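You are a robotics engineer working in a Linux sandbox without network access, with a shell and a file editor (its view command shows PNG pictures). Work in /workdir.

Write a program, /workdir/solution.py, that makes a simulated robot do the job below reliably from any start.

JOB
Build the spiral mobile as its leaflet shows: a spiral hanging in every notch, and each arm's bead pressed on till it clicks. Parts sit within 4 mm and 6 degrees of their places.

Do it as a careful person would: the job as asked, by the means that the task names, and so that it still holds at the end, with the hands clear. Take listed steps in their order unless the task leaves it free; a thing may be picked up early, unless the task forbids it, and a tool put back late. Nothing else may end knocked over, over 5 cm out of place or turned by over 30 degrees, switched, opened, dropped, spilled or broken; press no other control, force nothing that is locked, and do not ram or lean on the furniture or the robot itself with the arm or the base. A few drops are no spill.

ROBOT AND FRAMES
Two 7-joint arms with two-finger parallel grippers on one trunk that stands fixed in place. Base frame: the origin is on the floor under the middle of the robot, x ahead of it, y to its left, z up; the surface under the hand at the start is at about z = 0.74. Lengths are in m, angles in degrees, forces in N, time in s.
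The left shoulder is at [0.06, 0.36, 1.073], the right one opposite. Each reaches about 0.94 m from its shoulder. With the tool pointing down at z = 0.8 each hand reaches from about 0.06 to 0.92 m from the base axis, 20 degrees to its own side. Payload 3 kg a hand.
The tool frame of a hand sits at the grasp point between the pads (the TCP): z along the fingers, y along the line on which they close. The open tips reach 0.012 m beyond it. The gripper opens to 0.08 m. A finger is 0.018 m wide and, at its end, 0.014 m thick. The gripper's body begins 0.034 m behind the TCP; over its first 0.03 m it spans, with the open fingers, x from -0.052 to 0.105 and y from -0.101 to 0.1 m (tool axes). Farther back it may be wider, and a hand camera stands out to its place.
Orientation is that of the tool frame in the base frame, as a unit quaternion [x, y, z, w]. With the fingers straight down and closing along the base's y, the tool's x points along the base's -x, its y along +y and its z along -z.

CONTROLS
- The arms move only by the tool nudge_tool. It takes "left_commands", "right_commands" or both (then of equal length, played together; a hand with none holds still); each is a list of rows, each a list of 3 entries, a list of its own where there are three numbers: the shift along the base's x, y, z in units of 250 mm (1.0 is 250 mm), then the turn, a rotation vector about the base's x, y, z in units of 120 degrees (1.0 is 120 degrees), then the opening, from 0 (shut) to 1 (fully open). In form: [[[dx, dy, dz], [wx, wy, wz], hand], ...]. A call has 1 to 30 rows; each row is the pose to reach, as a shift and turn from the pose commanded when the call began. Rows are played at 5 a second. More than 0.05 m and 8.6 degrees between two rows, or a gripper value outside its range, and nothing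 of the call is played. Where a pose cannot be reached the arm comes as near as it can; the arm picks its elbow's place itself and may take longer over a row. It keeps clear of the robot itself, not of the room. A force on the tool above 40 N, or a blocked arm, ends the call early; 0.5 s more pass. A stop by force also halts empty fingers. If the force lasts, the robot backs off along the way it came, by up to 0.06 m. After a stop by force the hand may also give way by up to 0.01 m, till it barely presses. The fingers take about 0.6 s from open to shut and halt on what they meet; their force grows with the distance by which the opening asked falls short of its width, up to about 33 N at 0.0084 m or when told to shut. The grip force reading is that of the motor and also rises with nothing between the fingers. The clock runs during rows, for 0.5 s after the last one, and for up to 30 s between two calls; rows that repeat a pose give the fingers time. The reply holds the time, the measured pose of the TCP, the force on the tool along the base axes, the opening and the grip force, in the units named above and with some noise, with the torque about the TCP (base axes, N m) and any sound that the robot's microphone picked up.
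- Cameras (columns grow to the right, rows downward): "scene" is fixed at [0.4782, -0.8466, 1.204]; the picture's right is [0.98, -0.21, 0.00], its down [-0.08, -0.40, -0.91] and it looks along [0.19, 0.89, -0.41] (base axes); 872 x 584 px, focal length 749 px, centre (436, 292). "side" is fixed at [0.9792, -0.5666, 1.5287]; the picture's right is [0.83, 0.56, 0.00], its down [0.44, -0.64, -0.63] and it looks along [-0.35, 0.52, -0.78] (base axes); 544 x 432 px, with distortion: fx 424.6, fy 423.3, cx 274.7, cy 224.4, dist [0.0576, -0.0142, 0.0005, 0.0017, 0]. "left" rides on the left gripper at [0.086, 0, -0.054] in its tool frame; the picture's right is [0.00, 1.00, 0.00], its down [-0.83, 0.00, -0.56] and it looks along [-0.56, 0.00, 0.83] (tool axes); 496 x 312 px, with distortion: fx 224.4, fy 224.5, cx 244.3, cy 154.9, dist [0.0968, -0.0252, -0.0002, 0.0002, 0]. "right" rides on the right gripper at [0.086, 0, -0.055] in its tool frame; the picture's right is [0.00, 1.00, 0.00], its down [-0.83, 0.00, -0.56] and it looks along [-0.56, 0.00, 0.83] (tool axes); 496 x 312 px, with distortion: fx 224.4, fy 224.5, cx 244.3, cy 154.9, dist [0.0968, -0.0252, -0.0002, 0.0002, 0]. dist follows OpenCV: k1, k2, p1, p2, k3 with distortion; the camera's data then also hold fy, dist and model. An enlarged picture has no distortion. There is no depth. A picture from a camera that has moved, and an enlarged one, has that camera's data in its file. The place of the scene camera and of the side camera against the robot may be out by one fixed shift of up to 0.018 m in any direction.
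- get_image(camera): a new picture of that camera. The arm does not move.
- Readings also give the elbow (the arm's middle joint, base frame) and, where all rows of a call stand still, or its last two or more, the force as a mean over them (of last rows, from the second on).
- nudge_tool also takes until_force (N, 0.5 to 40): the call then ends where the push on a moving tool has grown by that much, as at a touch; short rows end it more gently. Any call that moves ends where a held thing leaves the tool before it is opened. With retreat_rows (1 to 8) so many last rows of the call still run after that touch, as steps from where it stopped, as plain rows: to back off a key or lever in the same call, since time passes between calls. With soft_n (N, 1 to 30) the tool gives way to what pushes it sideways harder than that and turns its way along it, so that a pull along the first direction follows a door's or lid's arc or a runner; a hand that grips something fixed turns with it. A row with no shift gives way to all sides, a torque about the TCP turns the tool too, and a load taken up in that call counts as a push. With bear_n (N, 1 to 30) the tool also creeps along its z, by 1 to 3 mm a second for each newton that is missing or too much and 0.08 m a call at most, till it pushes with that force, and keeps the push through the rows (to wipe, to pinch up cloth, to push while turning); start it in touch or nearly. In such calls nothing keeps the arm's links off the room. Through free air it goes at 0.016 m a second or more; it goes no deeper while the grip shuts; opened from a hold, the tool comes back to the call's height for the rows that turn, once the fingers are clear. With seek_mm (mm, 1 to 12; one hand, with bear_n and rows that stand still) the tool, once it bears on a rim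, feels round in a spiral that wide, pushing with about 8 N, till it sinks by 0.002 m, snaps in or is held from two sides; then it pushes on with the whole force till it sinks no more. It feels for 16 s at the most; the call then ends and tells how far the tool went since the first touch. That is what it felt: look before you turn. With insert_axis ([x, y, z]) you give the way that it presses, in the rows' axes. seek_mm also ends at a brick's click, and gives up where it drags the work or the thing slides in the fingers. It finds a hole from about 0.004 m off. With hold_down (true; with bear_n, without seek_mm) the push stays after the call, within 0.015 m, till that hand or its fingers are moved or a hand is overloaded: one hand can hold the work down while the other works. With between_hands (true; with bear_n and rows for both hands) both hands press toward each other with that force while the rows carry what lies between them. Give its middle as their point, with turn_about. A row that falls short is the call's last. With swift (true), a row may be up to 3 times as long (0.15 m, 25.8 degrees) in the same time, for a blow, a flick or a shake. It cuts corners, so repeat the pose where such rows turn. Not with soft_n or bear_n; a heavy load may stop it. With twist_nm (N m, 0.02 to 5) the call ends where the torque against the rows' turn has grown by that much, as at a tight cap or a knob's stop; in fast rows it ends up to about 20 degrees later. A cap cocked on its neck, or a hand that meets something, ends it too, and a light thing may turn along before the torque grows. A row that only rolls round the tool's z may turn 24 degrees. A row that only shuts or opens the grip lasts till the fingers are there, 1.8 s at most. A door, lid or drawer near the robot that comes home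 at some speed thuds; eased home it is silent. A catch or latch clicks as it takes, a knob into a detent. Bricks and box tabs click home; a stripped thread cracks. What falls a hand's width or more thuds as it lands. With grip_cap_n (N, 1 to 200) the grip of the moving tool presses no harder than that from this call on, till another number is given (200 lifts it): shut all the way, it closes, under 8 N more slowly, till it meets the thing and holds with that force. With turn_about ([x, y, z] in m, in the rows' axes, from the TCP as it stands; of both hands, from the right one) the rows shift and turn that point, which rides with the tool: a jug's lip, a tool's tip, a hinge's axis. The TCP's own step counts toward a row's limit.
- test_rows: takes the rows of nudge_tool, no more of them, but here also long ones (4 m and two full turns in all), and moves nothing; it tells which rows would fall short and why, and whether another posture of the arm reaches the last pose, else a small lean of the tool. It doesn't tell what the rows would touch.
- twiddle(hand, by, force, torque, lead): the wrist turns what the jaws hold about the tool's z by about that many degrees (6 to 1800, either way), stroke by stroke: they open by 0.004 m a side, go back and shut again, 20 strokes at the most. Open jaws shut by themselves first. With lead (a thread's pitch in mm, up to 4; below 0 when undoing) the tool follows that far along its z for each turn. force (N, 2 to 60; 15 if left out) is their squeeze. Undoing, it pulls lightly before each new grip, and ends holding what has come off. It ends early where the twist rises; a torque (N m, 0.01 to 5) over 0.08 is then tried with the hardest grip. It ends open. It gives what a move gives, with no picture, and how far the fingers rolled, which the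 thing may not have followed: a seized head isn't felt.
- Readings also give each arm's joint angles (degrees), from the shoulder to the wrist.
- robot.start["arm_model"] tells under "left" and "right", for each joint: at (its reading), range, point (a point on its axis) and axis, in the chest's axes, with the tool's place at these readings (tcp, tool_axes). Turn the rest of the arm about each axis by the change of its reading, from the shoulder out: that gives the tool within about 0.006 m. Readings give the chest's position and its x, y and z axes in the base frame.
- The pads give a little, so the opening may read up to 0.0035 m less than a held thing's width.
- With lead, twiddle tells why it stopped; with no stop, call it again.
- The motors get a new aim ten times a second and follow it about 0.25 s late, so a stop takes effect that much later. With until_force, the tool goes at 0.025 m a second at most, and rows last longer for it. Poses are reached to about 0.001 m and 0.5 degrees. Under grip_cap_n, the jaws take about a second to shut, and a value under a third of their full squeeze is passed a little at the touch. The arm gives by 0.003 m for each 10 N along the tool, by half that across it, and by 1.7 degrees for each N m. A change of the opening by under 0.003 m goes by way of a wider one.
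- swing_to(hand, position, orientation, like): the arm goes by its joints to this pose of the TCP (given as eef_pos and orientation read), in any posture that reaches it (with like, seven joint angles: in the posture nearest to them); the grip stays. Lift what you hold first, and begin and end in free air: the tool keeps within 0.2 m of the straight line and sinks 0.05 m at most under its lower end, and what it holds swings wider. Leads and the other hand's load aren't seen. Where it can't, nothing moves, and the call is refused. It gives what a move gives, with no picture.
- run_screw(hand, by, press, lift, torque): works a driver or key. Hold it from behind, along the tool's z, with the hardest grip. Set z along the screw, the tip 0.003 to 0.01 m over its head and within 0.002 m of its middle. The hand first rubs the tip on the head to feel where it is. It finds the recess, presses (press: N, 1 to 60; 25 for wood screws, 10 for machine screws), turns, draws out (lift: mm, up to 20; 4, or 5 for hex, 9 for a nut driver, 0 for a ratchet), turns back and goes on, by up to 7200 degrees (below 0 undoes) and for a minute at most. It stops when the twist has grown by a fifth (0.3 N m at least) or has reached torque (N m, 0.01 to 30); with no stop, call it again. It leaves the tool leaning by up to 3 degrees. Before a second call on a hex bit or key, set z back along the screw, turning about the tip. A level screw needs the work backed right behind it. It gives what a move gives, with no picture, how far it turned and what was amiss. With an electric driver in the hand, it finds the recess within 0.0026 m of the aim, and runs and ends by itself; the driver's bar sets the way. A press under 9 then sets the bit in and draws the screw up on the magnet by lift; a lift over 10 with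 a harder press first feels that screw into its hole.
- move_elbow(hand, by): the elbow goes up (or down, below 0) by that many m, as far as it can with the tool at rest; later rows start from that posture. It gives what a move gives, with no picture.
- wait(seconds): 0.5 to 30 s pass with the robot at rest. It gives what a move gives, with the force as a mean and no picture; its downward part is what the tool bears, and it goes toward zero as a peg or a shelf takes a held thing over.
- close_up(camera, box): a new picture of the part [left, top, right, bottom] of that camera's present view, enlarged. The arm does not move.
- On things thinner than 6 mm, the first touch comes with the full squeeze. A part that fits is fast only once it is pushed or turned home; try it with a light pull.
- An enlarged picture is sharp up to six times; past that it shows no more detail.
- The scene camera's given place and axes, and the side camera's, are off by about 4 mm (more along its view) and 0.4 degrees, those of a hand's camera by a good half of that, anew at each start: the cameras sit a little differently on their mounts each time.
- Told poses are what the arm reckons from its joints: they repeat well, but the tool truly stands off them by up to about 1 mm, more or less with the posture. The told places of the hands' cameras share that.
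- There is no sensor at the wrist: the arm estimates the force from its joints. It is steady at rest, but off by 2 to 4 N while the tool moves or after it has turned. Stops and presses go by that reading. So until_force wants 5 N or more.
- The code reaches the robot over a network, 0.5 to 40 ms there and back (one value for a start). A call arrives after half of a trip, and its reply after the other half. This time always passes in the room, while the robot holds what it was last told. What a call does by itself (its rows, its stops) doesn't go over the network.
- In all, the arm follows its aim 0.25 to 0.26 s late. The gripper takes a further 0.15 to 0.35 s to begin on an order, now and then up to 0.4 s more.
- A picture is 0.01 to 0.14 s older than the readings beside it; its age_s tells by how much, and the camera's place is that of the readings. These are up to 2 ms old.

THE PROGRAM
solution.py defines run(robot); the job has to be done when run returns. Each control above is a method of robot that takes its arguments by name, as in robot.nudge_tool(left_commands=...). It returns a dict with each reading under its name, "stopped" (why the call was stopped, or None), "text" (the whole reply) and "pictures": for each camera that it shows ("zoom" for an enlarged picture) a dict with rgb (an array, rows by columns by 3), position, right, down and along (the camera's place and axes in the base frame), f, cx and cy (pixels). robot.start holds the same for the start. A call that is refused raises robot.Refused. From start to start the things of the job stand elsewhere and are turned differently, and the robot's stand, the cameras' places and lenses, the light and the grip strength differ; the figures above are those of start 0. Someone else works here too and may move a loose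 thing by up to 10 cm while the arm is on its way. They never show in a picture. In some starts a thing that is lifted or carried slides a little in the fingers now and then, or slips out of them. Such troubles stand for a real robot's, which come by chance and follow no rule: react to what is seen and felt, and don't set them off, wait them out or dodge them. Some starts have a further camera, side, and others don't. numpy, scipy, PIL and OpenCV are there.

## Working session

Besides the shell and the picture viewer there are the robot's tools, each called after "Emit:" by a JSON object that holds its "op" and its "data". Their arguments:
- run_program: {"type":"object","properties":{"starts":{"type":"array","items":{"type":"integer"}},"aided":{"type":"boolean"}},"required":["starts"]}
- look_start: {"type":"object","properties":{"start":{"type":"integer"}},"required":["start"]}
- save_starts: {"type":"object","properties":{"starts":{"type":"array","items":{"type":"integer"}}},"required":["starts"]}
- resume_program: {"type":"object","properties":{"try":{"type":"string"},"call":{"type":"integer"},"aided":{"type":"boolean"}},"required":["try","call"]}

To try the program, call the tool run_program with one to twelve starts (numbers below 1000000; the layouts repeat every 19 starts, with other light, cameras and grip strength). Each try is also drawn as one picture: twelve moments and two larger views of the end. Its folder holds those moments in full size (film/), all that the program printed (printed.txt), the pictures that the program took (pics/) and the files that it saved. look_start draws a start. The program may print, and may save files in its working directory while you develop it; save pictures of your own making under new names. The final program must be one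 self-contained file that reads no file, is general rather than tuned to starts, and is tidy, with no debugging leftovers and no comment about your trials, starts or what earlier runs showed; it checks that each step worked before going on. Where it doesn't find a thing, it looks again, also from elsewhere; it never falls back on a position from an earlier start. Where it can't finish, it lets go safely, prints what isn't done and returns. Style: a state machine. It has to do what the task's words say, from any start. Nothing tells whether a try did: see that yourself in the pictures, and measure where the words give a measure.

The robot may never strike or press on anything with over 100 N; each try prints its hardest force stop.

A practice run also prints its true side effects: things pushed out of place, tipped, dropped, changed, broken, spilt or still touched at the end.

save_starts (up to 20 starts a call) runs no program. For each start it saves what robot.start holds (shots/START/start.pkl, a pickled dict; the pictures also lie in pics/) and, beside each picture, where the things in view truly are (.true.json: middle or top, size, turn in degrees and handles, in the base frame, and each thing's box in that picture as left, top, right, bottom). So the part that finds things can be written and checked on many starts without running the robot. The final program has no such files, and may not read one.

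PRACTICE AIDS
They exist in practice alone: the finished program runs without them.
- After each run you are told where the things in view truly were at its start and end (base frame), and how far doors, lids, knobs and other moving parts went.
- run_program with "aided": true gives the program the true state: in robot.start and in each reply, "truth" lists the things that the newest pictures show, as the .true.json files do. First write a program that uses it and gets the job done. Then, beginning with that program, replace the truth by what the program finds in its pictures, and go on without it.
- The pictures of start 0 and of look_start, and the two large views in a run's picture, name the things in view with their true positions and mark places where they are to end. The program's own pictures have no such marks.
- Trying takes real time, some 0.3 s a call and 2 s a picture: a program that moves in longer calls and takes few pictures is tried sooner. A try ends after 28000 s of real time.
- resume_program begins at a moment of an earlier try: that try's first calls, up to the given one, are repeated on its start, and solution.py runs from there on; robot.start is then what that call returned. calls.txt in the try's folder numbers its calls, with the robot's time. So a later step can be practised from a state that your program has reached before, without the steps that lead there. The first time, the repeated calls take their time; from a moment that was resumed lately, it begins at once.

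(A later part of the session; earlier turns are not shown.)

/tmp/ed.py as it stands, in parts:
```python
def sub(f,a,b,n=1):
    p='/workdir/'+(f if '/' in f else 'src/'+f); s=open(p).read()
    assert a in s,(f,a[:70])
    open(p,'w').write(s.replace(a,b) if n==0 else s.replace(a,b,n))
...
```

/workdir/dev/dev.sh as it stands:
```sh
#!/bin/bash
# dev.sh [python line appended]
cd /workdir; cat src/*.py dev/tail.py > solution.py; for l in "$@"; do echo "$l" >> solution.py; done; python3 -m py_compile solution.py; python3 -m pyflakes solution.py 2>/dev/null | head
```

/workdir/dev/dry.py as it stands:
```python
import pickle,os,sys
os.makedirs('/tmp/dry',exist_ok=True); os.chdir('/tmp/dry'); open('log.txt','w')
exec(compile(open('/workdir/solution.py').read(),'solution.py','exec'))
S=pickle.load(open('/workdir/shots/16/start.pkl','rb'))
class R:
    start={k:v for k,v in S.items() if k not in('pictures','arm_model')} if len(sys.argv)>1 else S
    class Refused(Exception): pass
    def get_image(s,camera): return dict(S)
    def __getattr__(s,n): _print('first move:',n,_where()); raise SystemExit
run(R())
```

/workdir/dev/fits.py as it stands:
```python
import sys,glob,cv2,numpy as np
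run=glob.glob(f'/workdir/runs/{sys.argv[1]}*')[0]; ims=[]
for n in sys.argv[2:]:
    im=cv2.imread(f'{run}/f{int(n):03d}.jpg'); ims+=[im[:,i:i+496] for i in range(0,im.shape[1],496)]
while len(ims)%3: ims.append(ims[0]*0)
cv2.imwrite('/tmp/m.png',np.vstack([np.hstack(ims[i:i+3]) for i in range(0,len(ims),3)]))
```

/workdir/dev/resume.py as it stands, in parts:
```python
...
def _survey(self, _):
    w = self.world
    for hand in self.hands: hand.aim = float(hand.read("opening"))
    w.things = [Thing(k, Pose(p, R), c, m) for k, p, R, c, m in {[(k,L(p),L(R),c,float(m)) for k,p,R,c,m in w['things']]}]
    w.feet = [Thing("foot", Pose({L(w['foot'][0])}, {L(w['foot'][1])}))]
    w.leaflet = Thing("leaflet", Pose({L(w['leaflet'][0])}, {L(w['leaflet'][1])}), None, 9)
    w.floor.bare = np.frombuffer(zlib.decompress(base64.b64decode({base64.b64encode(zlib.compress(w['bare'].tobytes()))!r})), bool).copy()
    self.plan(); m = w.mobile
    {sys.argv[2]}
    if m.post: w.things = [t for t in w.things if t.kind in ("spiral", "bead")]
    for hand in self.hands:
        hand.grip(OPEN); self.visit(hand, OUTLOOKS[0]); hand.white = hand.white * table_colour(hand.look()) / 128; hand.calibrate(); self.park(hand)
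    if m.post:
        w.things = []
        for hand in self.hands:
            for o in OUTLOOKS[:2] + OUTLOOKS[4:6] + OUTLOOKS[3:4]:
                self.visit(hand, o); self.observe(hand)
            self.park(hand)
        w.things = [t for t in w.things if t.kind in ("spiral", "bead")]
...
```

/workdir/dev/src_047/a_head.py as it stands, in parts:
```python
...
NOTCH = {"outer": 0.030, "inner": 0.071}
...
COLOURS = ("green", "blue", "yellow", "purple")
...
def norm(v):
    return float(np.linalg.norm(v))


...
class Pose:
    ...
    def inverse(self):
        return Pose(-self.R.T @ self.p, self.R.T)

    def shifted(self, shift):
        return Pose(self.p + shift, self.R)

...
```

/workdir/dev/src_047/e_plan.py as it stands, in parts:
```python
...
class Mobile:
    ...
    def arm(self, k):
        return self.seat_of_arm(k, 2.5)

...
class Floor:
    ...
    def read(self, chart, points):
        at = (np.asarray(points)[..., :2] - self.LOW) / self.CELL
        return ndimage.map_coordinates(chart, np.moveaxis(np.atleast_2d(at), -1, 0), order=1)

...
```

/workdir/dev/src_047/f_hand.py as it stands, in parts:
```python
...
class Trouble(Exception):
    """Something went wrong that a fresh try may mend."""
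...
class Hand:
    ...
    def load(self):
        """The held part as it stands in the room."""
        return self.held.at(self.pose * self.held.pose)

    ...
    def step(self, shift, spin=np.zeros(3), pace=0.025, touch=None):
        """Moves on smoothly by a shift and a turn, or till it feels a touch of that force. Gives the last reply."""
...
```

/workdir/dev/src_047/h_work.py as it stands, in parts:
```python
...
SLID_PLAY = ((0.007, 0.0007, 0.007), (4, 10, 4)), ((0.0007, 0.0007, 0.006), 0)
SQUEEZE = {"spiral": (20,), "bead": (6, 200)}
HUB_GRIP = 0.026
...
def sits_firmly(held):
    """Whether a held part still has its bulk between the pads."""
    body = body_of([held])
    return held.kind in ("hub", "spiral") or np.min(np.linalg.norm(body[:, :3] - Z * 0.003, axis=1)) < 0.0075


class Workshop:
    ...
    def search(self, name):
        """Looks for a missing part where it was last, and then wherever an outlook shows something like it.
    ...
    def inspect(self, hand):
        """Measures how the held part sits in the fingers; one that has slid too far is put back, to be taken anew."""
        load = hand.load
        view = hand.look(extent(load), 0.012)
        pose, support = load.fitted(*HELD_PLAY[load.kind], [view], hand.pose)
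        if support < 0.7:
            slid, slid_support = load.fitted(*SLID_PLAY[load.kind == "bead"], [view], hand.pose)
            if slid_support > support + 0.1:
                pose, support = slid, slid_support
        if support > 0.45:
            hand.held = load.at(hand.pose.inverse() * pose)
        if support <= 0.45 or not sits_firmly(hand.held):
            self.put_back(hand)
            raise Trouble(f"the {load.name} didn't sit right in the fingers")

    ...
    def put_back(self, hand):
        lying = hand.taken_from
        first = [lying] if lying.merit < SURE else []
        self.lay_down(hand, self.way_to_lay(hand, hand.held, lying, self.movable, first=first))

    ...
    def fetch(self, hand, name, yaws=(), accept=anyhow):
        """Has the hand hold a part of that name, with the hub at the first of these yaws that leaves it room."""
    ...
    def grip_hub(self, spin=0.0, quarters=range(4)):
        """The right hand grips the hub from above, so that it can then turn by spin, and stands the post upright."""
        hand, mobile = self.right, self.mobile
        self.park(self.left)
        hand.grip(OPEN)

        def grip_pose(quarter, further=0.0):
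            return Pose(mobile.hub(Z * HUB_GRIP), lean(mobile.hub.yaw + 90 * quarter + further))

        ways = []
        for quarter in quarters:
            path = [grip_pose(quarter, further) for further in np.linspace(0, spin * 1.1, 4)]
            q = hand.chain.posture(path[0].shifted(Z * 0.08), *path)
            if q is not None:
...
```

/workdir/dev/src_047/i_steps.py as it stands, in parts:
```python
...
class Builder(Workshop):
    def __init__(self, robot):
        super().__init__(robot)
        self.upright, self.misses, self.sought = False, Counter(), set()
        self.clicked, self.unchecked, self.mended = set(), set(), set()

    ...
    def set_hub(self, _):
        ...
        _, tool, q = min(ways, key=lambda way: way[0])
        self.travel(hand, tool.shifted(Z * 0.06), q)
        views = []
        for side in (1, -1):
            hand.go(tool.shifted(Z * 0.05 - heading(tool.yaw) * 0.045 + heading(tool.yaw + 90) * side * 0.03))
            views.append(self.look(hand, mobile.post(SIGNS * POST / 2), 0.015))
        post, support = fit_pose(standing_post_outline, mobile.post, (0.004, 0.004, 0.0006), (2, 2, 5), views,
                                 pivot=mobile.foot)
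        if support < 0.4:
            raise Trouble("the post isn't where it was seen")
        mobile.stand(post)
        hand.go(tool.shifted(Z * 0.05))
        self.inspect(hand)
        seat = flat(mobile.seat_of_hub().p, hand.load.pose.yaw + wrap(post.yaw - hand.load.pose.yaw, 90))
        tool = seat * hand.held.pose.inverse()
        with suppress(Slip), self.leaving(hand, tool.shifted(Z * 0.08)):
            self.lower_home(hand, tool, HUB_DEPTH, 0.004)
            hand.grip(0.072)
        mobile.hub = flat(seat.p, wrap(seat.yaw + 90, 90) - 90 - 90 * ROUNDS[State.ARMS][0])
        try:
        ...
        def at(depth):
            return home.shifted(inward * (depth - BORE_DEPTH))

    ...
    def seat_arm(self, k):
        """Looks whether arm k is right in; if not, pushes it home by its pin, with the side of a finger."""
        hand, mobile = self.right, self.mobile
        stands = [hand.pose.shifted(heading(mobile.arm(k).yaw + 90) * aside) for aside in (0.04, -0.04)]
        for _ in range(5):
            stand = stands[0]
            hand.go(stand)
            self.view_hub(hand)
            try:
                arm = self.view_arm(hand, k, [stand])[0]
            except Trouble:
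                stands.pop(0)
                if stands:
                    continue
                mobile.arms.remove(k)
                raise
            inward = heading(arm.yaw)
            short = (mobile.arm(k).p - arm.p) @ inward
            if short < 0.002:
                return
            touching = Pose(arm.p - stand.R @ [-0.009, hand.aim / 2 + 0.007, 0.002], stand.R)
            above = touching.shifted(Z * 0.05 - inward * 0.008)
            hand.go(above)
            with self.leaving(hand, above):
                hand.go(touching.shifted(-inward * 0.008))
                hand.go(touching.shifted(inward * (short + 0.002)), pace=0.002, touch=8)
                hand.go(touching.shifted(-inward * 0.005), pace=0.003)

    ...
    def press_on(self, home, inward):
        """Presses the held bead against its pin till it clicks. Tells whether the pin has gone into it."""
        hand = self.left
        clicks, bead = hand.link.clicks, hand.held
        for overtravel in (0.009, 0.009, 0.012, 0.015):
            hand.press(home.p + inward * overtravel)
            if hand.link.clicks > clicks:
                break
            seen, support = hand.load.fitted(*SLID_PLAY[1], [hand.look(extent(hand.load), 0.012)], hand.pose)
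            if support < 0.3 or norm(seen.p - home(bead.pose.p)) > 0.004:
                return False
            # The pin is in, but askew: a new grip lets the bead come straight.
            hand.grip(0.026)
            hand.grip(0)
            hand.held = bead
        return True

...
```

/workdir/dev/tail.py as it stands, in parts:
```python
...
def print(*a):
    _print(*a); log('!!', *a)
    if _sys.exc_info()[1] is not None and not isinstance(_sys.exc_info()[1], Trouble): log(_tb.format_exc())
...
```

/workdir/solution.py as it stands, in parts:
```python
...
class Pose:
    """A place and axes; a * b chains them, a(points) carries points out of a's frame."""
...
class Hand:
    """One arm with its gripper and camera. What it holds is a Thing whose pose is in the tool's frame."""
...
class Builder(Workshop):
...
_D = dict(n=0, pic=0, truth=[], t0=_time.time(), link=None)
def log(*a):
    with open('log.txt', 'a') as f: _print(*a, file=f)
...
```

```bash
cd /workdir && python3 - <<'E'
exec(open('dev/ed.py').read())
f='src/h_work.py'
sub(f,'''SQUEEZE = {''','''LEAST_SUPPORT = {"post": 0.65, "hub": 0.5, "arm": 0.45, "spiral": 0.55, "bead": 0.55}
SQUEEZE = {''')
sub(f,'''        if support > 0.45:
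            hand.held = load.at(hand.pose.inverse() * pose)
        if support <= 0.45 or not sits_firmly(hand.held):
''','''        inward, sight = -hand.pose.R[:, 2], pose.p - view.pose.p
        deeper = (pose.p - load.pose.p) @ inward
        if load.kind == "bead" and deeper > 0.0018:
            # A bead slides down, not into the hand; one picture doesn't tell the two apart.
            pose = pose.shifted(-sight * deeper / (sight @ inward))
        if support > LEAST_SUPPORT[load.kind]:
            hand.held = load.at(hand.pose.inverse() * pose)
        if support <= LEAST_SUPPORT[load.kind] or not sits_firmly(hand.held):
''')
f='src/i_steps.py'
sub(f,'''            if support < 0.3 or norm(seen.p - home(bead.pose.p)) > 0.004:
                return False
''','''            off = seen.p - home(bead.pose.p)
            if off @ inward > 0.004:
                # The arm rides on the bead, and would be drawn out of the hub by it.
                hand.step(-Z * 0.016, pace=0.003, touch=8)
                hand.step(-inward * 0.035, pace=0.005)
            if support < 0.3 or norm(off) > 0.004:
                return False
''')
sub(f,'''        if support < 0.4:
            raise Trouble("an arm isn't where it should be")
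        return arm, views
''','''        self.unseen[k] = self.unseen[k] + 1 if support < 0.4 else 0
        if self.unseen[k] == 2:
            self.lose_arm(k)
        if support < 0.4:
            raise Trouble("an arm isn't where it should be")
        return arm, views

    def lose_arm(self, k):
        """Takes in that arm k has fallen out of the hub, with all that was on it."""
        mobile = self.mobile
        tip = mobile.arm(k).p
        for name in ("arm", "orange spiral", f"{COLOURS[k]} spiral") + (f"{COLOURS[k]} bead",) * (k in mobile.beads):
            self.world.last_seen[name] = tip
        mobile.spirals -= set(product([k], NOTCH))
        for done in (mobile.arms, mobile.beads, self.clicked, self.mended):
            done.discard(k)
        self.unseen[k] = 0
''')
sub(f,'''                if stands:
                    continue
                mobile.arms.remove(k)
                raise
''','''                if stands and k in mobile.arms:
                    continue
                mobile.arms.discard(k)
                raise
''')
sub(f,'''self.upright, self.misses, self.sought = False, Counter(), set()''','''self.upright, self.misses, self.unseen, self.sought = False, Counter(), Counter(), set()''')
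sub(f,'''        hand, mobile = self.right, self.mobile
        self.fetch(hand, "arm", ''','''        hand, mobile = self.right, self.mobile
        if self.left.held:
            return self.put_back(self.left)
        self.fetch(hand, "arm", ''')
E
python3 dev/lint.py | tail -2; sed -n 1,60p dev/tail.py | cut -c1-200; grep -n "^903 \|^904 \|^905 " runs/047_start96/calls.txt | cut -c1-120; sed -n 900,908p runs/047_start96/calls.txt | cut -c1-100
```

```text
undefined []
2989 lines; >120: 0  >110: 142


# ======================= dev logging (not part of the final program)
import time as _time, traceback as _tb, sys as _sys, os as _os, pickle as _pk
np.set_printoptions(precision=4, suppress=True, linewidth=220)
_D = dict(n=0, pic=0, truth=[], t0=_time.time(), link=None)
def log(*a):
    with open('log.txt', 'a') as f: _print(*a, file=f)
_print = print
def print(*a):
    _print(*a); log('!!', *a)
    if _sys.exc_info()[1] is not None and not isinstance(_sys.exc_info()[1], Trouble): log(_tb.format_exc())
def _where():
    return '<'.join([f.name for f in _tb.extract_stack()[:-2] if f.name not in ('call','play','run','<module>','wrapped','__exit__','_call','_fit_pose','fit_bead','fitted','<listcomp>','<genexpr>','_c
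_call0 = Link.call
def _call(self, control, **k):
    _D['link'] = self
    r = _call0(self, control, **k); _D['n'] += 1
    if r.get('truth'): _D['truth'] = r['truth']
    if control not in ('close_up', 'get_image'):
        h = k.get('hand') or ('left' if 'left_commands' in k else 'right')
        extra = [l for l in r['text'].split('\n') if l and not l.startswith(('left_','right_','time','chest','left joints','right joints','stops so','stopped in'))]
        log(f"[{_D['n']}] t={r['time']:.0f} {control[:5]} {h[0]} {_where()} p={r[h+'_eef_pos']} F={r[h+'_force']} o={r[h+'_opening']} q={[round(a) for a in r[h+'_joint angles']]} {(r['stopped'] or '')
    return r
Link.call = _call
_ck0 = Hand.checked
def _checked(self, *a):
    try: return _ck0(self, *a)
    except Slip as e: log('!! SLIP', e, _where(), self.pose.p); raise
Hand.checked = _checked
def _draw(view, rows):
    im = (np.clip(view.rgb / np.percentile(view.rgb, 99.5), 0, 1) ** 0.7 * 255).astype('u1')[..., ::-1].copy()
    for r, col in rows:
        for u in view.project(r[:, :3]): cv2.circle(im, tuple(int(a) for a in np.clip(u, -99, 2000) * 16), 13, col, -1, cv2.LINE_AA, 4)
    return im
_fit0 = fit_pose
def _fit_pose(outline, guess, shift, angle, views, hidden=None, pivot=None):
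    pose, support = _fit0(outline, guess, shift, angle, views, hidden, pivot)
    w = _where()
    if 'find_' not in w.split('<')[0]:
        _D['pic'] += 1; ims = []
        for v in views:
            r = placed(outline, pose, pose)(np.zeros(6), v)
            keep = (r[:, 15] > 0) & v.shows(r[:, :3]) & ~screened(r[:, :3], v.pose.p, v.screens if hidden is None else np.vstack([v.screens, hidden]))
            ims.append(_draw(v, [(r[keep], (0, 255, 0))])[:312, :496])
        im = np.hstack([cv2.copyMakeBorder(i, 0, 312 - i.shape[0], 0, 496 - i.shape[1], 0) for i in ims])
        t = f"{_D['pic']} {w.split('<')[0]} {support:.2f}"
        cv2.putText(im, t, (3, 13), 0, 0.5, (0, 0, 0), 3); cv2.putText(im, t, (3, 13), 0, 0.5, (0, 255, 255), 1)
        cv2.imwrite(f"f{_D['pic']:03d}.jpg", im, [1, 88])
        d = (pivot or guess).inverse(); a, b = d * guess, d * pose
        near = sorted(_D['truth'], key=lambda t: min(norm(np.array(t['centre']) - pose(o)) for o in ((0,0,0),(0.06,0,0),(-0.0565,0,0),(0,0,-.015))))[:1]
        tr = ''
        for t in near:
            k = t['name'].split()[-1]; mid = pose({'arm': (0.0605,0,0), 'spiral': (-0.0565,0,0), 'foot': (0,0,-.015)}.get(k, (0,0,0)))
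            tr = f"| true {k} err={np.round((mid - t['centre']) * 1000, 1)} yaw={t['yaw']} tilt={t['tilt']}"
        log(f"   fit {_D['pic']} {w} sup={support:.2f} p={pose.p} yaw={pose.yaw:.1f} d={np.round((b.p - a.p) * 1000, 1)} r={np.round(turn_of(b.R @ a.R.T), 1)} {tr}")
        if _os.environ.get('KEEP') or KEEP: _pk.dump(dict(views=[dict(rgb=v.rgb.astype('f2'), p=v.pose.p, R=v.pose.R, f=v.f, c=v.centre, covered=v.covered, screens=v.screens) for v in views], guess=(g
    return pose, support
fit_pose = _fit_pose
_fb0 = fit_bead
903:903 1337.3 s swing_to
904:904 1339.9 s swing_to
905:905 1341.0 s nudge_tool
900 1331.0 s nudge_tool
901 1332.1 s nudge_tool
902 1334.6 s nudge_tool
903 1337.3 s swing_to
904 1339.9 s swing_to
905 1341.0 s nudge_tool
906 1342.8 s swing_to
907 1344.3 s swing_to
908 1346.5 s swing_to
```

```bash
cd /workdir && dev/dev.sh && python3 dev/resume.py 047_start96 'm.foot = flat([0.6892, -0.1282, m.foot.p[2]]); t = m.turned(0.0); m.post, m.hub = t.post, t.hub; m.arms = set(range(4)); m.spirals = set(product(range(4), NOTCH)); self.place = m.foot.p.copy()' | sed 's/("spiral", "bead")\]/("bead",)]/' >> solution.py && cat >> solution.py <<'E'
_cor0 = Builder.correction
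def _cor(self, kind):
    if kind == "bead":
        n = _D['bead_misses'] = self.misses["bead"]
        return Pose([0, 0, -0.003 if n < 2 else 0])
    return _cor0(self, kind)
Builder.correction = _cor
_step0 = Hand.step
def _step(self, *a, **k):
    if _sys._getframe(1).f_code.co_name == 'press_on' and _D.get('bead_misses') == 1:
        log('   (old retreat)'); return
    return _step0(self, *a, **k)
Hand.step = _step
E
python3 -m py_compile solution.py && python3 dev/dry.py r | tail -3
```

```text
first move: nudge_tool grip<_survey
```

Emit:
{"op": "resume_program", "data": {"try": "047_start96", "call": 904}}

```text
start 96: the program ran to its end; ended at 2552 s after 828 calls; force stops 0; side effects: none; picture: runs/048_start96/film.png
truly, at the start (base frame, m): mobile foot middle [0.754, -0.063, 0.755], turned -123.0 degrees; mobile post middle [0.593, -0.217, 0.749], turned -73.0 degrees; mobile hub middle [0.618, -0.354, 0.762], turned 89.0 degrees; mobile arm middle [0.765, -0.307, 0.76], turned -104.0 degrees; mobile spiral middle [0.553, 0.068, 0.754], turned -95.0 degrees; mobile spiral middle [0.833, 0.197, 0.754], turned -91.0 degrees; mobile arm middle [0.756, -0.342, 0.76], turned -104.0 degrees; mobile spiral middle [0.784, 0.129, 0.754], turned -90.0 degrees; mobile spiral middle [0.545, 0.143, 0.754], turned -89.0 degrees; mobile arm middle [0.747, -0.376, 0.76], turned -104.0 degrees; mobile spiral middle [0.592, 0.197, 0.754], turned -92.0 degrees; mobile spiral middle [0.749, 0.07, 0.754], turned -90.0 degrees; mobile arm middle [0.738, -0.411, 0.76], turned -104.0 degrees; mobile spiral middle [0.788, 0.282, 0.754], turned -113.0 degrees; mobile spiral middle [0.609, 0.285, 0.754], turned -113.0 degrees; end bead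 middle [0.568, -0.012, 0.749], turned 23.0 degrees
truly, at the end (base frame, m): mobile foot middle [0.689, -0.129, 0.755], turned 179.0 degrees; mobile post middle [0.691, -0.129, 0.835], turned -91.0 degrees; mobile hub middle [0.694, -0.129, 0.926], turned 89.0 degrees; mobile arm middle [0.589, -0.059, 0.744], turned 86.0 degrees; mobile spiral middle [0.694, -0.187, 0.866], turned -1.0 degrees; mobile spiral middle [0.459, -0.132, 0.754], turned -86.0 degrees; mobile arm middle [0.695, -0.059, 0.931], turned 178.0 degrees; mobile spiral middle [0.695, -0.07, 0.866], turned 178.0 degrees; mobile spiral middle [0.695, -0.229, 0.864], turned 0.0 degrees; mobile arm middle [0.763, -0.13, 0.928], turned 88.0 degrees; mobile spiral middle [0.752, -0.13, 0.863], turned 87.0 degrees; mobile spiral middle [0.793, -0.129, 0.859], turned 87.0 degrees; mobile arm middle [0.694, -0.198, 0.931], turned 0.0 degrees; mobile spiral middle [0.543, -0.077, 0.754], turned 87.0 degrees; mobile spiral middle [0.696, -0.03, 0.864], turned 179.0 degrees; end bead middle [0.514, -0.055, 0.749], turned 83.0 degrees
Trouble with the beads: the blue bead isn't on its pin.
Trouble with the beads: the green bead missed its pin.
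Trouble with the beads: the green bead isn't on its pin.
Trouble with the beads: the green bead isn't on its pin.
Trouble with the beads: the green bead missed its pin.
Trouble with the beads: the left hand fell short of its aim.
Trouble with the beads: the green bead can't be taken as it lies.
Trouble with the beads: the green bead can't be got at.
Trouble with the beads: the green bead can't be got at.
Trouble with the beads: the green bead can't be got at.
Trouble with the beads: the green bead can't be got at.
Trouble with the beads: the green bead can't be got at.
Trouble with the beads: the green bead can't be got at.
Trouble with the beads: the green bead can't be got at.
Trouble with the beads: the green bead can't be got at.
Not done: the beads; standing the mobile upright.
```

```bash
cd /workdir; L=runs/048_start96/log.txt; grep "^==\|^!!\|fit .*\(press_on\|inspect\|view_arm\|true_arm\)\|EXAM\|step<press\|old retr\|step<press_on\|_step<press_on" $L | sed 's/ q=.*//; s/ real=.*//; s/nudge //' | cut -c1-135 | head -130
```

```text
== survey [None]
== press_bead [2]
== take ['left', 'yellow bead', True]
== turn_to [0]
   fit 3 view_arm<come_to_arm<press_bead sup=0.79 p=[ 0.559  -0.1293  0.9298] yaw=-0.1 d=[ 0.8 -2.3  1. ] r=[0.  0.2 0.4] 
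   fit 4 inspect<come_to_arm<press_bead sup=0.53 p=[ 0.498  -0.1269  0.9212] yaw=177.5 d=[-0.1  0.  -2.7] r=[0. 0. 0.] 
   fit 5 inspect<come_to_arm<press_bead sup=0.77 p=[ 0.4978 -0.1269  0.9212] yaw=177.5 d=[-0.1 -0.  -2.8] r=[0. 0. 0.] 
[74] t=1433 l step<_step<press<press_on p=[0.5585, -0.1309, 0.9306] F=[-10.9, 1.0, 0.9] o=0.0182
[75] t=1434 l step<_step<press<press_on p=[0.5567, -0.1307, 0.9303] F=[-3.8, 0.4, 0.4] o=0.0182
[76] t=1435 l step<_step<press<press_on p=[0.5557, -0.1307, 0.9306] F=[-2.3, 0.2, 0.4] o=0.0182
== true_arm [2]
   fit 6 view_arm<true_arm<press_bead sup=0.75 p=[ 0.5606 -0.13    0.9287] yaw=0.6 d=[ 2.3 -3.  -0.1] r=[-0.   0.   1.1] 
   fit 7 true_arm<press_bead sup=0.91 p=[ 0.5617 -0.13    0.9288] yaw=179.5 d=[ 0.1 -0.   0.9] r=[0. 0. 0.] 
== find_ring ['outer', 'yellow']
== press_bead [1]
== relay ['blue bead']
== take ['right', 'blue bead', False]
== press_bead [1]
== turn_to [90]
== take ['left', 'blue bead', True]
== turn_to [90]
   fit 13 view_arm<come_to_arm<press_bead sup=0.74 p=[ 0.557  -0.1291  0.929 ] yaw=0.4 d=[-1.3 -3.2  0.3] r=[ 0.  -0.1  1.4] 
   fit 14 inspect<come_to_arm<press_bead sup=1.00 p=[ 0.5001 -0.125   0.9215] yaw=179.7 d=[-0.1 -0.1 -2.1] r=[0. 0. 0.] 
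[161] t=1562 l step<_step<press<press_on p=[0.5563, -0.1307, 0.929] F=[-6.3, -0.1, 0.2] o=0.0182
[162] t=1563 l step<_step<press<press_on p=[0.5544, -0.1309, 0.9291] F=[-3.0, 0.5, -0.4] o=0.0182
[163] t=1564 l step<_step<press<press_on p=[0.5536, -0.1309, 0.929] F=[-1.0, 0.1, -0.2] o=0.0182
   fit 15 press_on<press_bead sup=0.78 p=[ 0.5585 -0.131   0.927 ] yaw=-179.0 d=[-0.   0.1 -2.8] r=[0. 0. 0.] 
[167] t=1569 l step<_step<press<press_on p=[0.5564, -0.1304, 0.9291] F=[-10.2, 0.0, -0.1] o=0.0028
[168] t=1570 l grip<step<_step<press p=[0.5615, -0.129, 0.9292] F=[-0.7, -0.2, -0.7] o=0.0358
!! SLIP the blue bead slipped out of the left hand step<_step<press<press_on [ 0.5615 -0.129   0.9292]
== true_arm [1]
   fit 16 view_arm<true_arm<press_bead sup=0.75 p=[ 0.5602 -0.1303  0.9298] yaw=0.7 d=[ 2.  -4.4  1. ] r=[0.  0.3 1.7] 
   fit 17 true_arm<press_bead sup=0.32 p=[ 0.5686 -0.1313  0.9298] yaw=178.9 d=[-0.4 -1.  -6.4] r=[0. 0. 0.] 
!! Trouble with the beads: the blue bead isn't on its pin.
== search ['blue bead']
   EXAM 18 blue bead views=3: 
   EXAM 19 blue bead views=3: [ 0.718 -0.019  0.75 ] yaw=-78 askew=80
== press_bead [1]
== roll ['blue bead']
== relay ['blue bead']
== turn_to [134.01435791648737]
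== take ['left', 'blue bead', False]
== search ['blue bead']
   EXAM 23 blue bead views=3: [0.754 0.037 0.746] yaw=-180 askew=0
== press_bead [1]
== turn_to [90]
== take ['left', 'blue bead', True]
== turn_to [90]
   fit 28 view_arm<come_to_arm<press_bead sup=0.76 p=[ 0.5609 -0.1324  0.9299] yaw=1.5 d=[ 2.6 -4.5  1.1] r=[0.  0.4 1.7] 
   fit 29 inspect<come_to_arm<press_bead sup=1.00 p=[ 0.5004 -0.1279  0.9217] yaw=179.6 d=[-0.1 -0.  -1.2] r=[0. 0. 0.] 
[322] t=1798 l step<_step<press<press_on p=[0.5582, -0.1347, 0.9259] F=[-11.6, -0.1, 0.6] o=0.0182
[323] t=1800 l step<_step<press<press_on p=[0.5568, -0.1348, 0.9261] F=[-4.0, 0.6, 0.6] o=0.0182
[324] t=1801 l step<_step<press<press_on p=[0.5565, -0.1347, 0.9262] F=[-3.3, 0.6, 0.4] o=0.0182
== true_arm [1]
   fit 30 view_arm<true_arm<press_bead sup=0.73 p=[ 0.5619 -0.1329  0.9287] yaw=2.0 d=[ 3.6 -5.1 -0.1] r=[0.  0.  2.1] 
   fit 31 true_arm<press_bead sup=0.86 p=[ 0.5633 -0.1329  0.9287] yaw=179.8 d=[-0.1 -0.   0.6] r=[0. 0. 0.] 
== find_ring ['outer', 'blue']
== press_bead [0]
== turn_to [180]
== take ['left', 'green bead', True]
== turn_to [180]
   fit 36 view_arm<come_to_arm<press_bead sup=0.71 p=[ 0.5553 -0.1316  0.9288] yaw=1.1 d=[-3.  -3.6  0.2] r=[-0.  -0.2  1.2] 
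   fit 37 inspect<come_to_arm<press_bead sup=0.92 p=[ 0.4993 -0.1274  0.9197] yaw=36.1 d=[-0.  -0.  -0.6] r=[0. 0. 0.] 
[388] t=1898 l step<_step<press<press_on p=[0.5577, -0.1326, 0.9252] F=[-5.6, -0.3, -0.2] o=0.0182
[389] t=1899 l step<_step<press<press_on p=[0.5567, -0.1329, 0.9251] F=[-3.3, 0.6, 0.8] o=0.0182
   fit 38 press_on<press_bead sup=0.75 p=[ 0.562  -0.1328  0.9261] yaw=178.9 d=[-0.1  0.  -0.8] r=[0. 0. 0.] 
[391] t=1901 l step<_step<press_on<press_bead p=[0.5561, -0.1333, 0.9152] F=[-2.0, -0.1, 4.9] o=0.0182
[392] t=1903 l step<_step<press_on<press_bead p=[0.5223, -0.1332, 0.9122] F=[-0.6, -0.9, 1.8] o=0.0182
== put_back ['left']
!! Trouble with the beads: the green bead missed its pin.
== search ['green bead']
   EXAM 39 green bead views=3: [ 0.564 -0.008  0.748] yaw=-180 askew=0
== press_bead [0]
== take ['left', 'green bead', True]
== turn_to [180]
   fit 44 view_arm<come_to_arm<press_bead sup=0.75 p=[ 0.56   -0.1345  0.9301] yaw=3.0 d=[ 1.7 -4.1  1.3] r=[0.  0.4 2. ] 
   fit 45 inspect<come_to_arm<press_bead sup=1.00 p=[ 0.4996 -0.1317  0.9193] yaw=110.9 d=[-0.  -0.   0.9] r=[0. 0. 0.] 
[476] t=2036 l step<_step<press<press_on p=[0.5599, -0.1362, 0.9268] F=[-10.1, -0.6, 0.8] o=0.0182
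[477] t=2038 l step<_step<press<press_on p=[0.5585, -0.1361, 0.9264] F=[-3.8, 0.4, 0.1] o=0.0182
[478] t=2039 l step<_step<press<press_on p=[0.5577, -0.136, 0.9266] F=[-2.0, 0.5, -0.7] o=0.0182
   fit 46 press_on<press_bead sup=0.71 p=[ 0.5611 -0.1358  0.9263] yaw=-170.9 d=[-0.1  0.  -2.4] r=[0. 0. 0.] 
[482] t=2044 l step<_step<press<press_on p=[0.5615, -0.136, 0.9271] F=[-8.4, 0.6, -0.1] o=0.0067
[483] t=2045 l grip<step<_step<press p=[0.5656, -0.1344, 0.9281] F=[0.0, 0.2, -0.4] o=0.0358
!! SLIP the green bead slipped out of the left hand step<_step<press<press_on [ 0.5656 -0.1344  0.9281]
== true_arm [0]
   fit 47 view_arm<true_arm<press_bead sup=0.77 p=[ 0.5603 -0.1347  0.9298] yaw=2.9 d=[ 1.9 -4.3  1. ] r=[0.  0.4 1.9] 
   fit 48 true_arm<press_bead sup=0.21 p=[ 0.5697 -0.1348  0.9294] yaw=-179.2 d=[-0.8 -0.6 -7.4] r=[0. 0. 0.] 
!! Trouble with the beads: the green bead isn't on its pin.
== search ['green bead']
   EXAM 49 green bead views=3: 
   EXAM 50 green bead views=3: [ 0.502 -0.145  0.75 ] yaw=-102 askew=125
== press_bead [0]
== roll ['green bead']
== relay ['green bead']
== take ['right', 'green bead', False]
== search ['green bead']
   EXAM 52 green bead views=3: [ 0.487 -0.136  0.748] yaw=-180 askew=0
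== press_bead [0]
== take ['left', 'green bead', True]
== turn_to [180]
   fit 57 view_arm<come_to_arm<press_bead sup=0.71 p=[ 0.5602 -0.1325  0.93  ] yaw=1.8 d=[ 1.9 -4.5  1.2] r=[-0.   0.5  1.9] 
   fit 58 inspect<come_to_arm<press_bead sup=0.91 p=[ 0.4995 -0.1279  0.9185] yaw=-0.1 d=[-0.  -0.  -0.2] r=[0. 0. 0.] 
[610] t=2224 l step<_step<press<press_on p=[0.5595, -0.1346, 0.9272] F=[-8.3, -0.4, 0.0] o=0.0182
[611] t=2226 l step<_step<press<press_on p=[0.5578, -0.1349, 0.9263] F=[-3.0, 0.9, -0.1] o=0.0182
[612] t=2227 l step<_step<press<press_on p=[0.5566, -0.135, 0.926] F=[-1.9, 1.3, 0.2] o=0.0182
[613] t=2228 l step<_step<press<press_on p=[0.5563, -0.1349, 0.9262] F=[-0.9, 1.1, -0.1] o=0.0182
   fit 59 press_on<press_bead sup=0.77 p=[ 0.5603 -0.1348  0.9259] yaw=-176.6 d=[-0.   0.  -2.2] r=[0. 0. 0.] 
[617] t=2232 l step<_step<press<press_on p=[0.5598, -0.1347, 0.9271] F=[-12.0, 0.6, -0.1] o=0.0031
[618] t=2233 l grip<step<_step<press p=[0.5653, -0.1324, 0.9279] F=[-0.4, 0.0, 0.7] o=0.035
!! SLIP the green bead slipped out of the left hand step<_step<press<press_on [ 0.5653 -0.1324  0.9279]
== true_arm [0]
   fit 60 view_arm<true_arm<press_bead sup=0.81 p=[ 0.56   -0.125   0.9298] yaw=-2.0 d=[1.7 2.9 1.1] r=[ 0.   0.5 -1.9] 
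   fit 61 true_arm<press_bead sup=0.39 p=[ 0.5589 -0.124   0.9291] yaw=-179.9 d=[-0.7  1.   3.1] r=[0. 0. 0.] 
!! Trouble with the beads: the green bead isn't on its pin.
== search ['green bead']
   EXAM 62 green bead views=3: 
   EXAM 63 green bead views=3: [ 0.53  -0.078  0.75 ] yaw=90 askew=125
== press_bead [0]
== roll ['green bead']
== relay ['green bead']
== take ['right', 'green bead', False]
== search ['green bead']
   EXAM 65 green bead views=3: [ 0.528 -0.052  0.748] yaw=-180 askew=0
== press_bead [0]
== take ['left', 'green bead', True]
== turn_to [180]
   fit 70 view_arm<come_to_arm<press_bead sup=0.78 p=[ 0.5605 -0.1272  0.9296] yaw=-1.0 d=[2.3 2.7 0.8] r=[ 0.   0.4 -1.8] 
   fit 71 inspect<come_to_arm<press_bead sup=1.00 p=[ 0.4986 -0.1308  0.9189] yaw=-179.5 d=[-0.  -0.   0.2] r=[0. 0. 0.] 
[749] t=2424 l step<_step<press<press_on p=[0.5656, -0.1272, 0.9263] F=[-0.6, -0.1, -0.7] o=0.0182
   fit 72 press_on<press_bead sup=0.81 p=[ 0.5697 -0.1273  0.9267] yaw=177.0 d=[-0.1  0.  -1.7] r=[0. 0. 0.] 
```

```bash
cd /workdir; python3 - <<'E'
import glob,re,numpy as np
rows=[]
P=lambda l:np.array(eval(re.search(r' p=(\[[^\]]*\])',l).group(1)))
for run in ('038','039','042','043','047'):
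    for d in sorted(glob.glob(f'runs/{run}_start*')):
        L=open(d+'/log.txt').read().split('\n')
        for i,l in enumerate(L):
            if 'inspect<come_to_arm<press_bead' in l and ' fit ' in l and 'inspect' not in L[i+1]:
                dz=float(re.search(r'd=\[([^\]]*)\]',l).group(1).split()[2])
                nxt=L[i+1:i+25]; k=next((j for j,x in enumerate(nxt) if x.startswith('==')),len(nxt)); nxt=nxt[:k]
                go=[x for x in nxt if 'step<go<press_bead' in x]; pr=[x for x in nxt if 'step<press<press_on' in x]
                if len(go)>=2 and pr:
                    F=eval(re.search(r' F=(\[[^\]]*\])',pr[0]).group(1))
                    a=P(go[1]); b=P(pr[0]); c=P(pr[-1])
                    rows.append((dz,*((b-a)*1000),*F,sum('fit' in x and 'press_on' in x for x in nxt),int(d.split('start')[1])))
R=np.array(rows); ok=np.abs(R[:,0])<2
print(len(R)); print('mean',R[ok].mean(0).round(2)); print('sd',R[ok].std(0).round(2))
for j,n in ((3,'z'),(2,'y'),(1,'x')): print(n,np.polyfit(R[ok,0],R[ok,j],1).round(2),np.corrcoef(R[ok,0],R[ok,j])[0,1].round(2))
print('repeats',R[R[:,7]>0].round(1))
print(R[~ok].round(1))
E
sed -n '/^== press_bead \[0\]/,$p' runs/048_start96/log.txt | grep -n "fell short" -B12 | sed 's/ q=.*//' | cut -c1-140 | tail -16
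```

```text
159
mean [-1.500e-01  1.678e+01 -1.110e+00  1.000e-02 -9.350e+00  1.200e-01
 -1.200e-01  1.000e-02  8.204e+01]
sd [ 0.52  2.38  0.73  0.58  2.52  1.08  1.07  0.08 13.08]
z [-0.16 -0.02] -0.14
y [-0.05 -1.12] -0.03
x [ 0.16 16.8 ] 0.03
repeats [[ -2.9  21.    0.2   0.9  -1.1  -0.6  -0.7   1.   96. ]
 [  0.2   9.6  -2.1  -2.4 -25.4  -1.   -0.8   1.   99. ]]
[[  2.4  15.9  -1.5   0.4 -12.5  -0.2   0.1   0.   76. ]
 [  3.2  16.6  -0.7  -0.1 -10.5  -1.1   0.    0.   84. ]
 [ -2.9  21.    0.2   0.9  -1.1  -0.6  -0.7   1.   96. ]]
467-[788] t=2485 nudge l grip<take<fetch<press_bead p=[0.4597, 0.4702, 1.0999] F=[-0.2, 0.0, -0.1] o=0.0795
468-[789] t=2488 swing l swing_to<swing<cross_to<travel p=[0.5655, 0.2361, 1.0547] F=[0.6, 0.5, -1.3] o=0.0795
469-[790] t=2490 swing l swing_to<swing<cross_to<travel p=[0.5134, -0.0558, 0.9833] F=[-0.8, 0.8, -0.5] o=0.0795
470-[791] t=2495 nudge l step<_step<go<travel p=[0.5131, -0.0556, 0.8639] F=[0.6, 1.3, -1.4] o=0.0795
471-   fit 74 close_in<take<fetch<press_bead sup=0.97 p=[ 0.515  -0.0566  0.7481] yaw=-180.0 d=[-1.8  1.2  0. ] r=[0. 0. 0.] 
472-[794] t=2497 nudge l grip<take<fetch<press_bead p=[0.513, -0.0555, 0.8639] F=[0.7, 1.2, -1.4] o=0.0395
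473-[795] t=2498 nudge l step<_step<go<take p=[0.5151, -0.0564, 0.8134] F=[0.6, 0.5, 0.6] o=0.0395
474-[796] t=2501 nudge l step<_step<go<take p=[0.5158, -0.0587, 0.7589] F=[-1.9, 0.4, 7.3] o=0.0395
475-[797] t=2502 nudge l step<_step<go<take p=[0.5157, -0.0579, 0.7577] F=[-1.7, -0.7, 17.0] o=0.0395
476-[798] t=2503 nudge l step<_step<go<take p=[0.5161, -0.0579, 0.7575] F=[-5.4, -1.1, 23.7] o=0.0395
477-[799] t=2504 nudge l step<_step<go<leaving p=[0.5121, -0.0518, 0.7895] F=[-1.0, 0.1, 0.2] o=0.0395
478-[800] t=2505 nudge l step<_step<go<leaving p=[0.5156, -0.0562, 0.8035] F=[-0.8, 0.1, 1.6] o=0.0395
479:   trouble in take the left hand fell short of its aim
480:   trouble in press_bead the left hand fell short of its aim
481:!! Trouble with the beads: the left hand fell short of its aim.
```

```bash
cd /workdir && python3 dev/fits.py 048_start96 5 14 15 37 38 45 46 59 72
```

```text
(no output)
```

View /tmp/m.png

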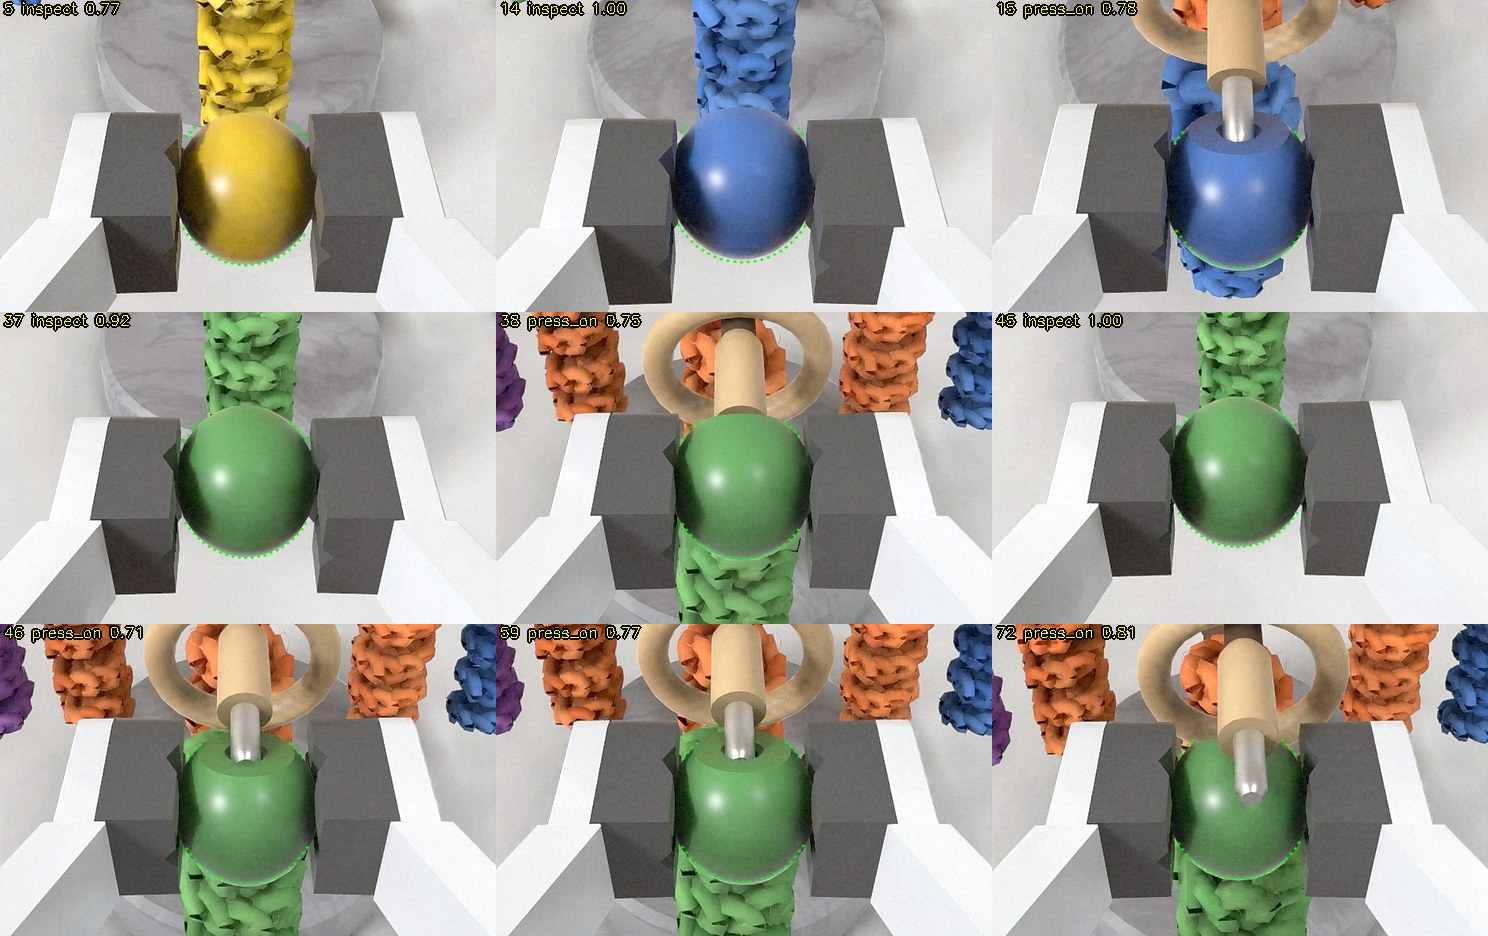

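```bash
cd /workdir; grep -n "^class Classes" -A42 src/d_find.py | cut -d- -f2-; grep -n "^class View" -A48 src/b_fit.py | cut -d- -f2-; grep -n "    def look" -A22 src/f_hand.py | cut -d- -f2-; grep -n "    def go" -A22 src/f_hand.py | cut -d- -f2-
```

```text
55:class Classes:
    """Masks of the parts' colours in a view whose table is balanced to a grey of 128."""

    def __init__(self, view):
        self.view = view
        rgb = cv2.GaussianBlur(view.rgb, (0, 0), 0.7) + 2
        r, g, b = np.log(rgb).transpose(2, 0, 1)
        a, c = r - (g + b) / 2, 0.866 * (g - b)
        hue, self.chroma, self.value = np.degrees(np.arctan2(c, a)), np.hypot(a, c), rgb.max(2) / 128
        self.open = view.covered == 0
        self.colour = {name: (hue > lo) & (hue < hi) & (self.chroma > least) & self.open
                       for name, (lo, hi, least) in HUES.items()}
        wood = (hue > 15) & (hue < 52) & (self.chroma > 0.22) & (self.chroma < 0.85) & self.open
        lighter = (hue - 35) / 8 + (self.value - 0.78) / 0.15
        self.light, self.dark = wood & (lighter > 0), wood & (lighter <= 0)
        self.grey = (self.chroma < 0.2) & self.open
        closed = np.pad(~self.open[1:-1, 1:-1], 1, constant_values=True)
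        self.rim = cv2.dilate(closed.astype(np.uint8), np.ones((3, 3))) > 0

    def share(self, mask, points):
        """The share of the seen ones among these points that lie in the mask."""
        seen = points[self.view.shows(points, 1)]
        at = np.rint(self.view.project(seen)).astype(int)
        return float(mask[at[:, 1], at[:, 0]].mean()) if len(seen) else 0.0

    def blobs(self, mask, height, close=0, thin=0):
        """Each whole patch of the mask, laid on the level plane: middle, long direction, length, width, area."""
        mask = mask.astype(np.uint8)
        for size, operation in ((close, cv2.MORPH_CLOSE), (thin, cv2.MORPH_OPEN)):
            if size:
                mask = cv2.morphologyEx(mask, operation, disc(size))
        labels = cv2.connectedComponents(mask)[1]
        for k, box in enumerate(ndimage.find_objects(labels), 1):
            rows, columns = np.nonzero(labels[box] == k)
            pixels = np.c_[columns + box[1].start, rows + box[0].start]
            if len(pixels) < 10 or self.rim[pixels[:, 1], pixels[:, 0]].any():
                continue
            points = self.view.on_level(pixels, height)
            cell = np.abs(np.cross(self.view.on_level(pixels + [1, 0], height) - points,
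                                   self.view.on_level(pixels + [0, 1], height) - points)[:, 2])
            middle = np.average(points, 0, cell)
            spread, axes = np.linalg.eigh(np.cov((points - middle)[:, :2].T, aweights=cell))
            width, length = np.sqrt(12 * np.maximum(spread, 0))
14:class View:
    """An undistorted picture with the pose of its camera (x right, y down, z ahead)."""

    def __init__(self, picture, pose, white=np.ones(3), tool=None, opening=None):
        self.pose = pose
        self.f, self.centre = picture["f"], np.array([picture["cx"], picture["cy"]])
        self.rgb = (picture["rgb"] / white).astype(np.float32)
        self.smooth = cv2.GaussianBlur(self.rgb, (0, 0), 1.0)
        self.size = np.array(self.rgb.shape[1::-1])
        self.tool, self.covered = tool, np.zeros(self.rgb.shape[:2], np.uint8)
        self.screens = np.zeros((0, 4))
        if opening is not None:
            for side in (1, -1):
                for finger in FINGER_BLOCKS:
                    pixels = np.clip(self.project(tool((finger + Y * opening / 2) * [1, side, 1])), -9000, 9000)
                    cv2.fillConvexPoly(self.covered, cv2.convexHull(pixels.astype(np.int32)), 1)

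    def project(self, points):
        q = (points - self.pose.p) @ self.pose.R
        return self.centre + self.f * q[..., :2] / np.maximum(q[..., 2:], 1e-3)

    def on_level(self, pixels, height):
        """Where the rays of these pixels meet the level plane at that height."""
        q = (np.asarray(pixels, float) - self.centre) / self.f
        ray = np.concatenate([q, np.ones_like(q[..., :1])], -1) @ self.pose.R.T
        return self.pose.p + ray * (height - self.pose.p[2]) / np.minimum(ray[..., 2:], -1e-3)

    def sample(self, pixels, image=None):
        pixels = pixels.astype(np.float32)
        return cv2.remap(self.smooth if image is None else image, pixels[..., 0], pixels[..., 1],
                         cv2.INTER_LINEAR, borderMode=cv2.BORDER_REPLICATE)

    def shows(self, points, margin=4):
        """Which points lie in the picture and not behind the camera's own fingers."""
        pixels = self.project(points)
        inside = np.all((pixels > margin) & (pixels < self.size - 1 - margin), -1)
        at = np.clip(pixels, 0, self.size - 1).astype(int)
        return inside & (self.covered[at[..., 1], at[..., 0]] == 0)


def screened(points, eye, screens):
    """Which points have one of these balls (rows of place and radius) between them and the eye."""
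    rays, centres = np.atleast_2d(points) - eye, screens[:, :3] - eye
    along = unit(rays) @ centres.T
    aside = np.sum(centres ** 2, 1) - along ** 2
    return np.any((along > 0) & (along < np.linalg.norm(rays, axis=1)[:, None]) & (aside < screens[:, 3] ** 2), 1)


def corners(xs, ys, zs):
77:    def look(self, points=None, margin=0.006, mask_fingers=True):
        """A picture from the hand's camera, enlarged around these points."""
        lens, size = self.lens, np.array(self.lens["rgb"].shape[1::-1], float)
        middle, share = size / 2, 1.0
        if points is not None:
            local = (self.pose * self.camera).inverse()(np.atleast_2d(points))
            local = (local[:, None] + margin * corners((-1, 1), (-1, 1), (0,))).reshape(-1, 3)
            rays = np.c_[np.clip(local[:, :2] / np.maximum(local[:, 2:], 0.01), -1.2, 1.2), np.ones(len(local))]
            matrix = np.array([[lens["f"], 0, lens["cx"]], [0, lens.get("fy", lens["f"]), lens["cy"]], [0, 0, 1]])
            distortion = np.array(lens.get("dist", np.zeros(5)), float)
            pixels = cv2.projectPoints(rays, np.zeros(3), np.zeros(3), matrix, distortion)[0]
            pixels = np.clip(pixels[:, 0], 0, size)
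            share = np.clip(np.max(np.ptp(pixels, axis=0) / size), 1 / 6, 1)
            middle = np.clip((pixels.min(0) + pixels.max(0)) / 2, share * size / 2, size - share * size / 2)
        box = np.clip(np.r_[middle - share * size / 2, middle + share * size / 2], 0, np.r_[size, size])
        picture = self.link.call("close_up", camera=self.name, box=box.tolist())["pictures"]["zoom"]
        # Moves go by the hand's readings, so the view takes its place from them; the picture gives finer axes.
        tool = Pose(self.pose.p, camera_of(picture).R @ self.camera.R.T)
        opening = self.read("opening") if mask_fingers else None
        return View(picture, tool * self.camera * self.mount, self.white, tool, opening)

    def calibrate(self):
        """Finds how the camera truly sits, from the finger pads in its picture. Tells whether it could."""
140:    def go(self, goal, pace=0.025, touch=None):
        """Goes straight to a pose. Tells whether a touch ended the way before."""
        for _ in range(3):
            shift, spin = goal.p - self.commanded, turn_of(goal.R @ self.pose.R.T)
            if norm(shift) < 0.0006 and norm(spin) < 0.6:
                break
            if self.step(shift, spin, pace, touch)["stopped"]:
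                return True
        if norm(goal.p - self.pose.p) > 0.004:
            raise Trouble(f"the {self.name} hand fell short of its aim")
        return False

    def grip(self, opening, force=200):
        if self.held:
            self.last_seen[self.held.name] = self.load.middle
        if opening != self.aim or not opening:
            self.aim, self.held = opening, None
            self.play([STILL] * (1 if opening else 3), grip_cap_n=force)

    def press(self, goal):
        """Makes for a place that lies beyond what the work allows, and then eases off till it barely presses."""
        aim, shift = goal, goal - self.commanded
        for _ in range(4):
-
275:        def go_on(node, cost, route, turning):
            reached[node] = cost, route
            for move in product((-1, 0, 1), (-1, 0, 1), turning):
                then = tuple(np.add(node, move))
                if then[2] >= 0:
                    heappush(queue, (cost + STRIDE * (norm(move) + 3 * norm(then)), then, node))

        go_on(tuple(first + Z), 0, [start], (-1,))
        while queue and len(postures) < 1000:
            _, node, before = heappop(queue)
            (cost, route), place = reached[before], b + STRIDE * np.r_[node[:2], 0]
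            room = min(0.022, *(gaps - 0.003 + np.abs([node - first, node]) @ [0.005, 0.005, 0.01]))
            if node not in postures:
                postures[node] = self.sunk(place, target + (start - target) * node[2] / first[2], obstacles, room)
            q = postures[node]
            if node in reached or q is None or np.max(np.abs(q - route[-1])) > 45:
                continue
            if self.clearance((q + route[-1]) / 2, obstacles) > room - 0.005:
                if any(node):
                    hop = np.array([self.chain.forward(end)[0].p for end in (route[-1], q)])
                    go_on(node, cost + hazard(hop) + 0.01, route + [q], (0, -1))
                else:
                    yield route + [q, target]
```

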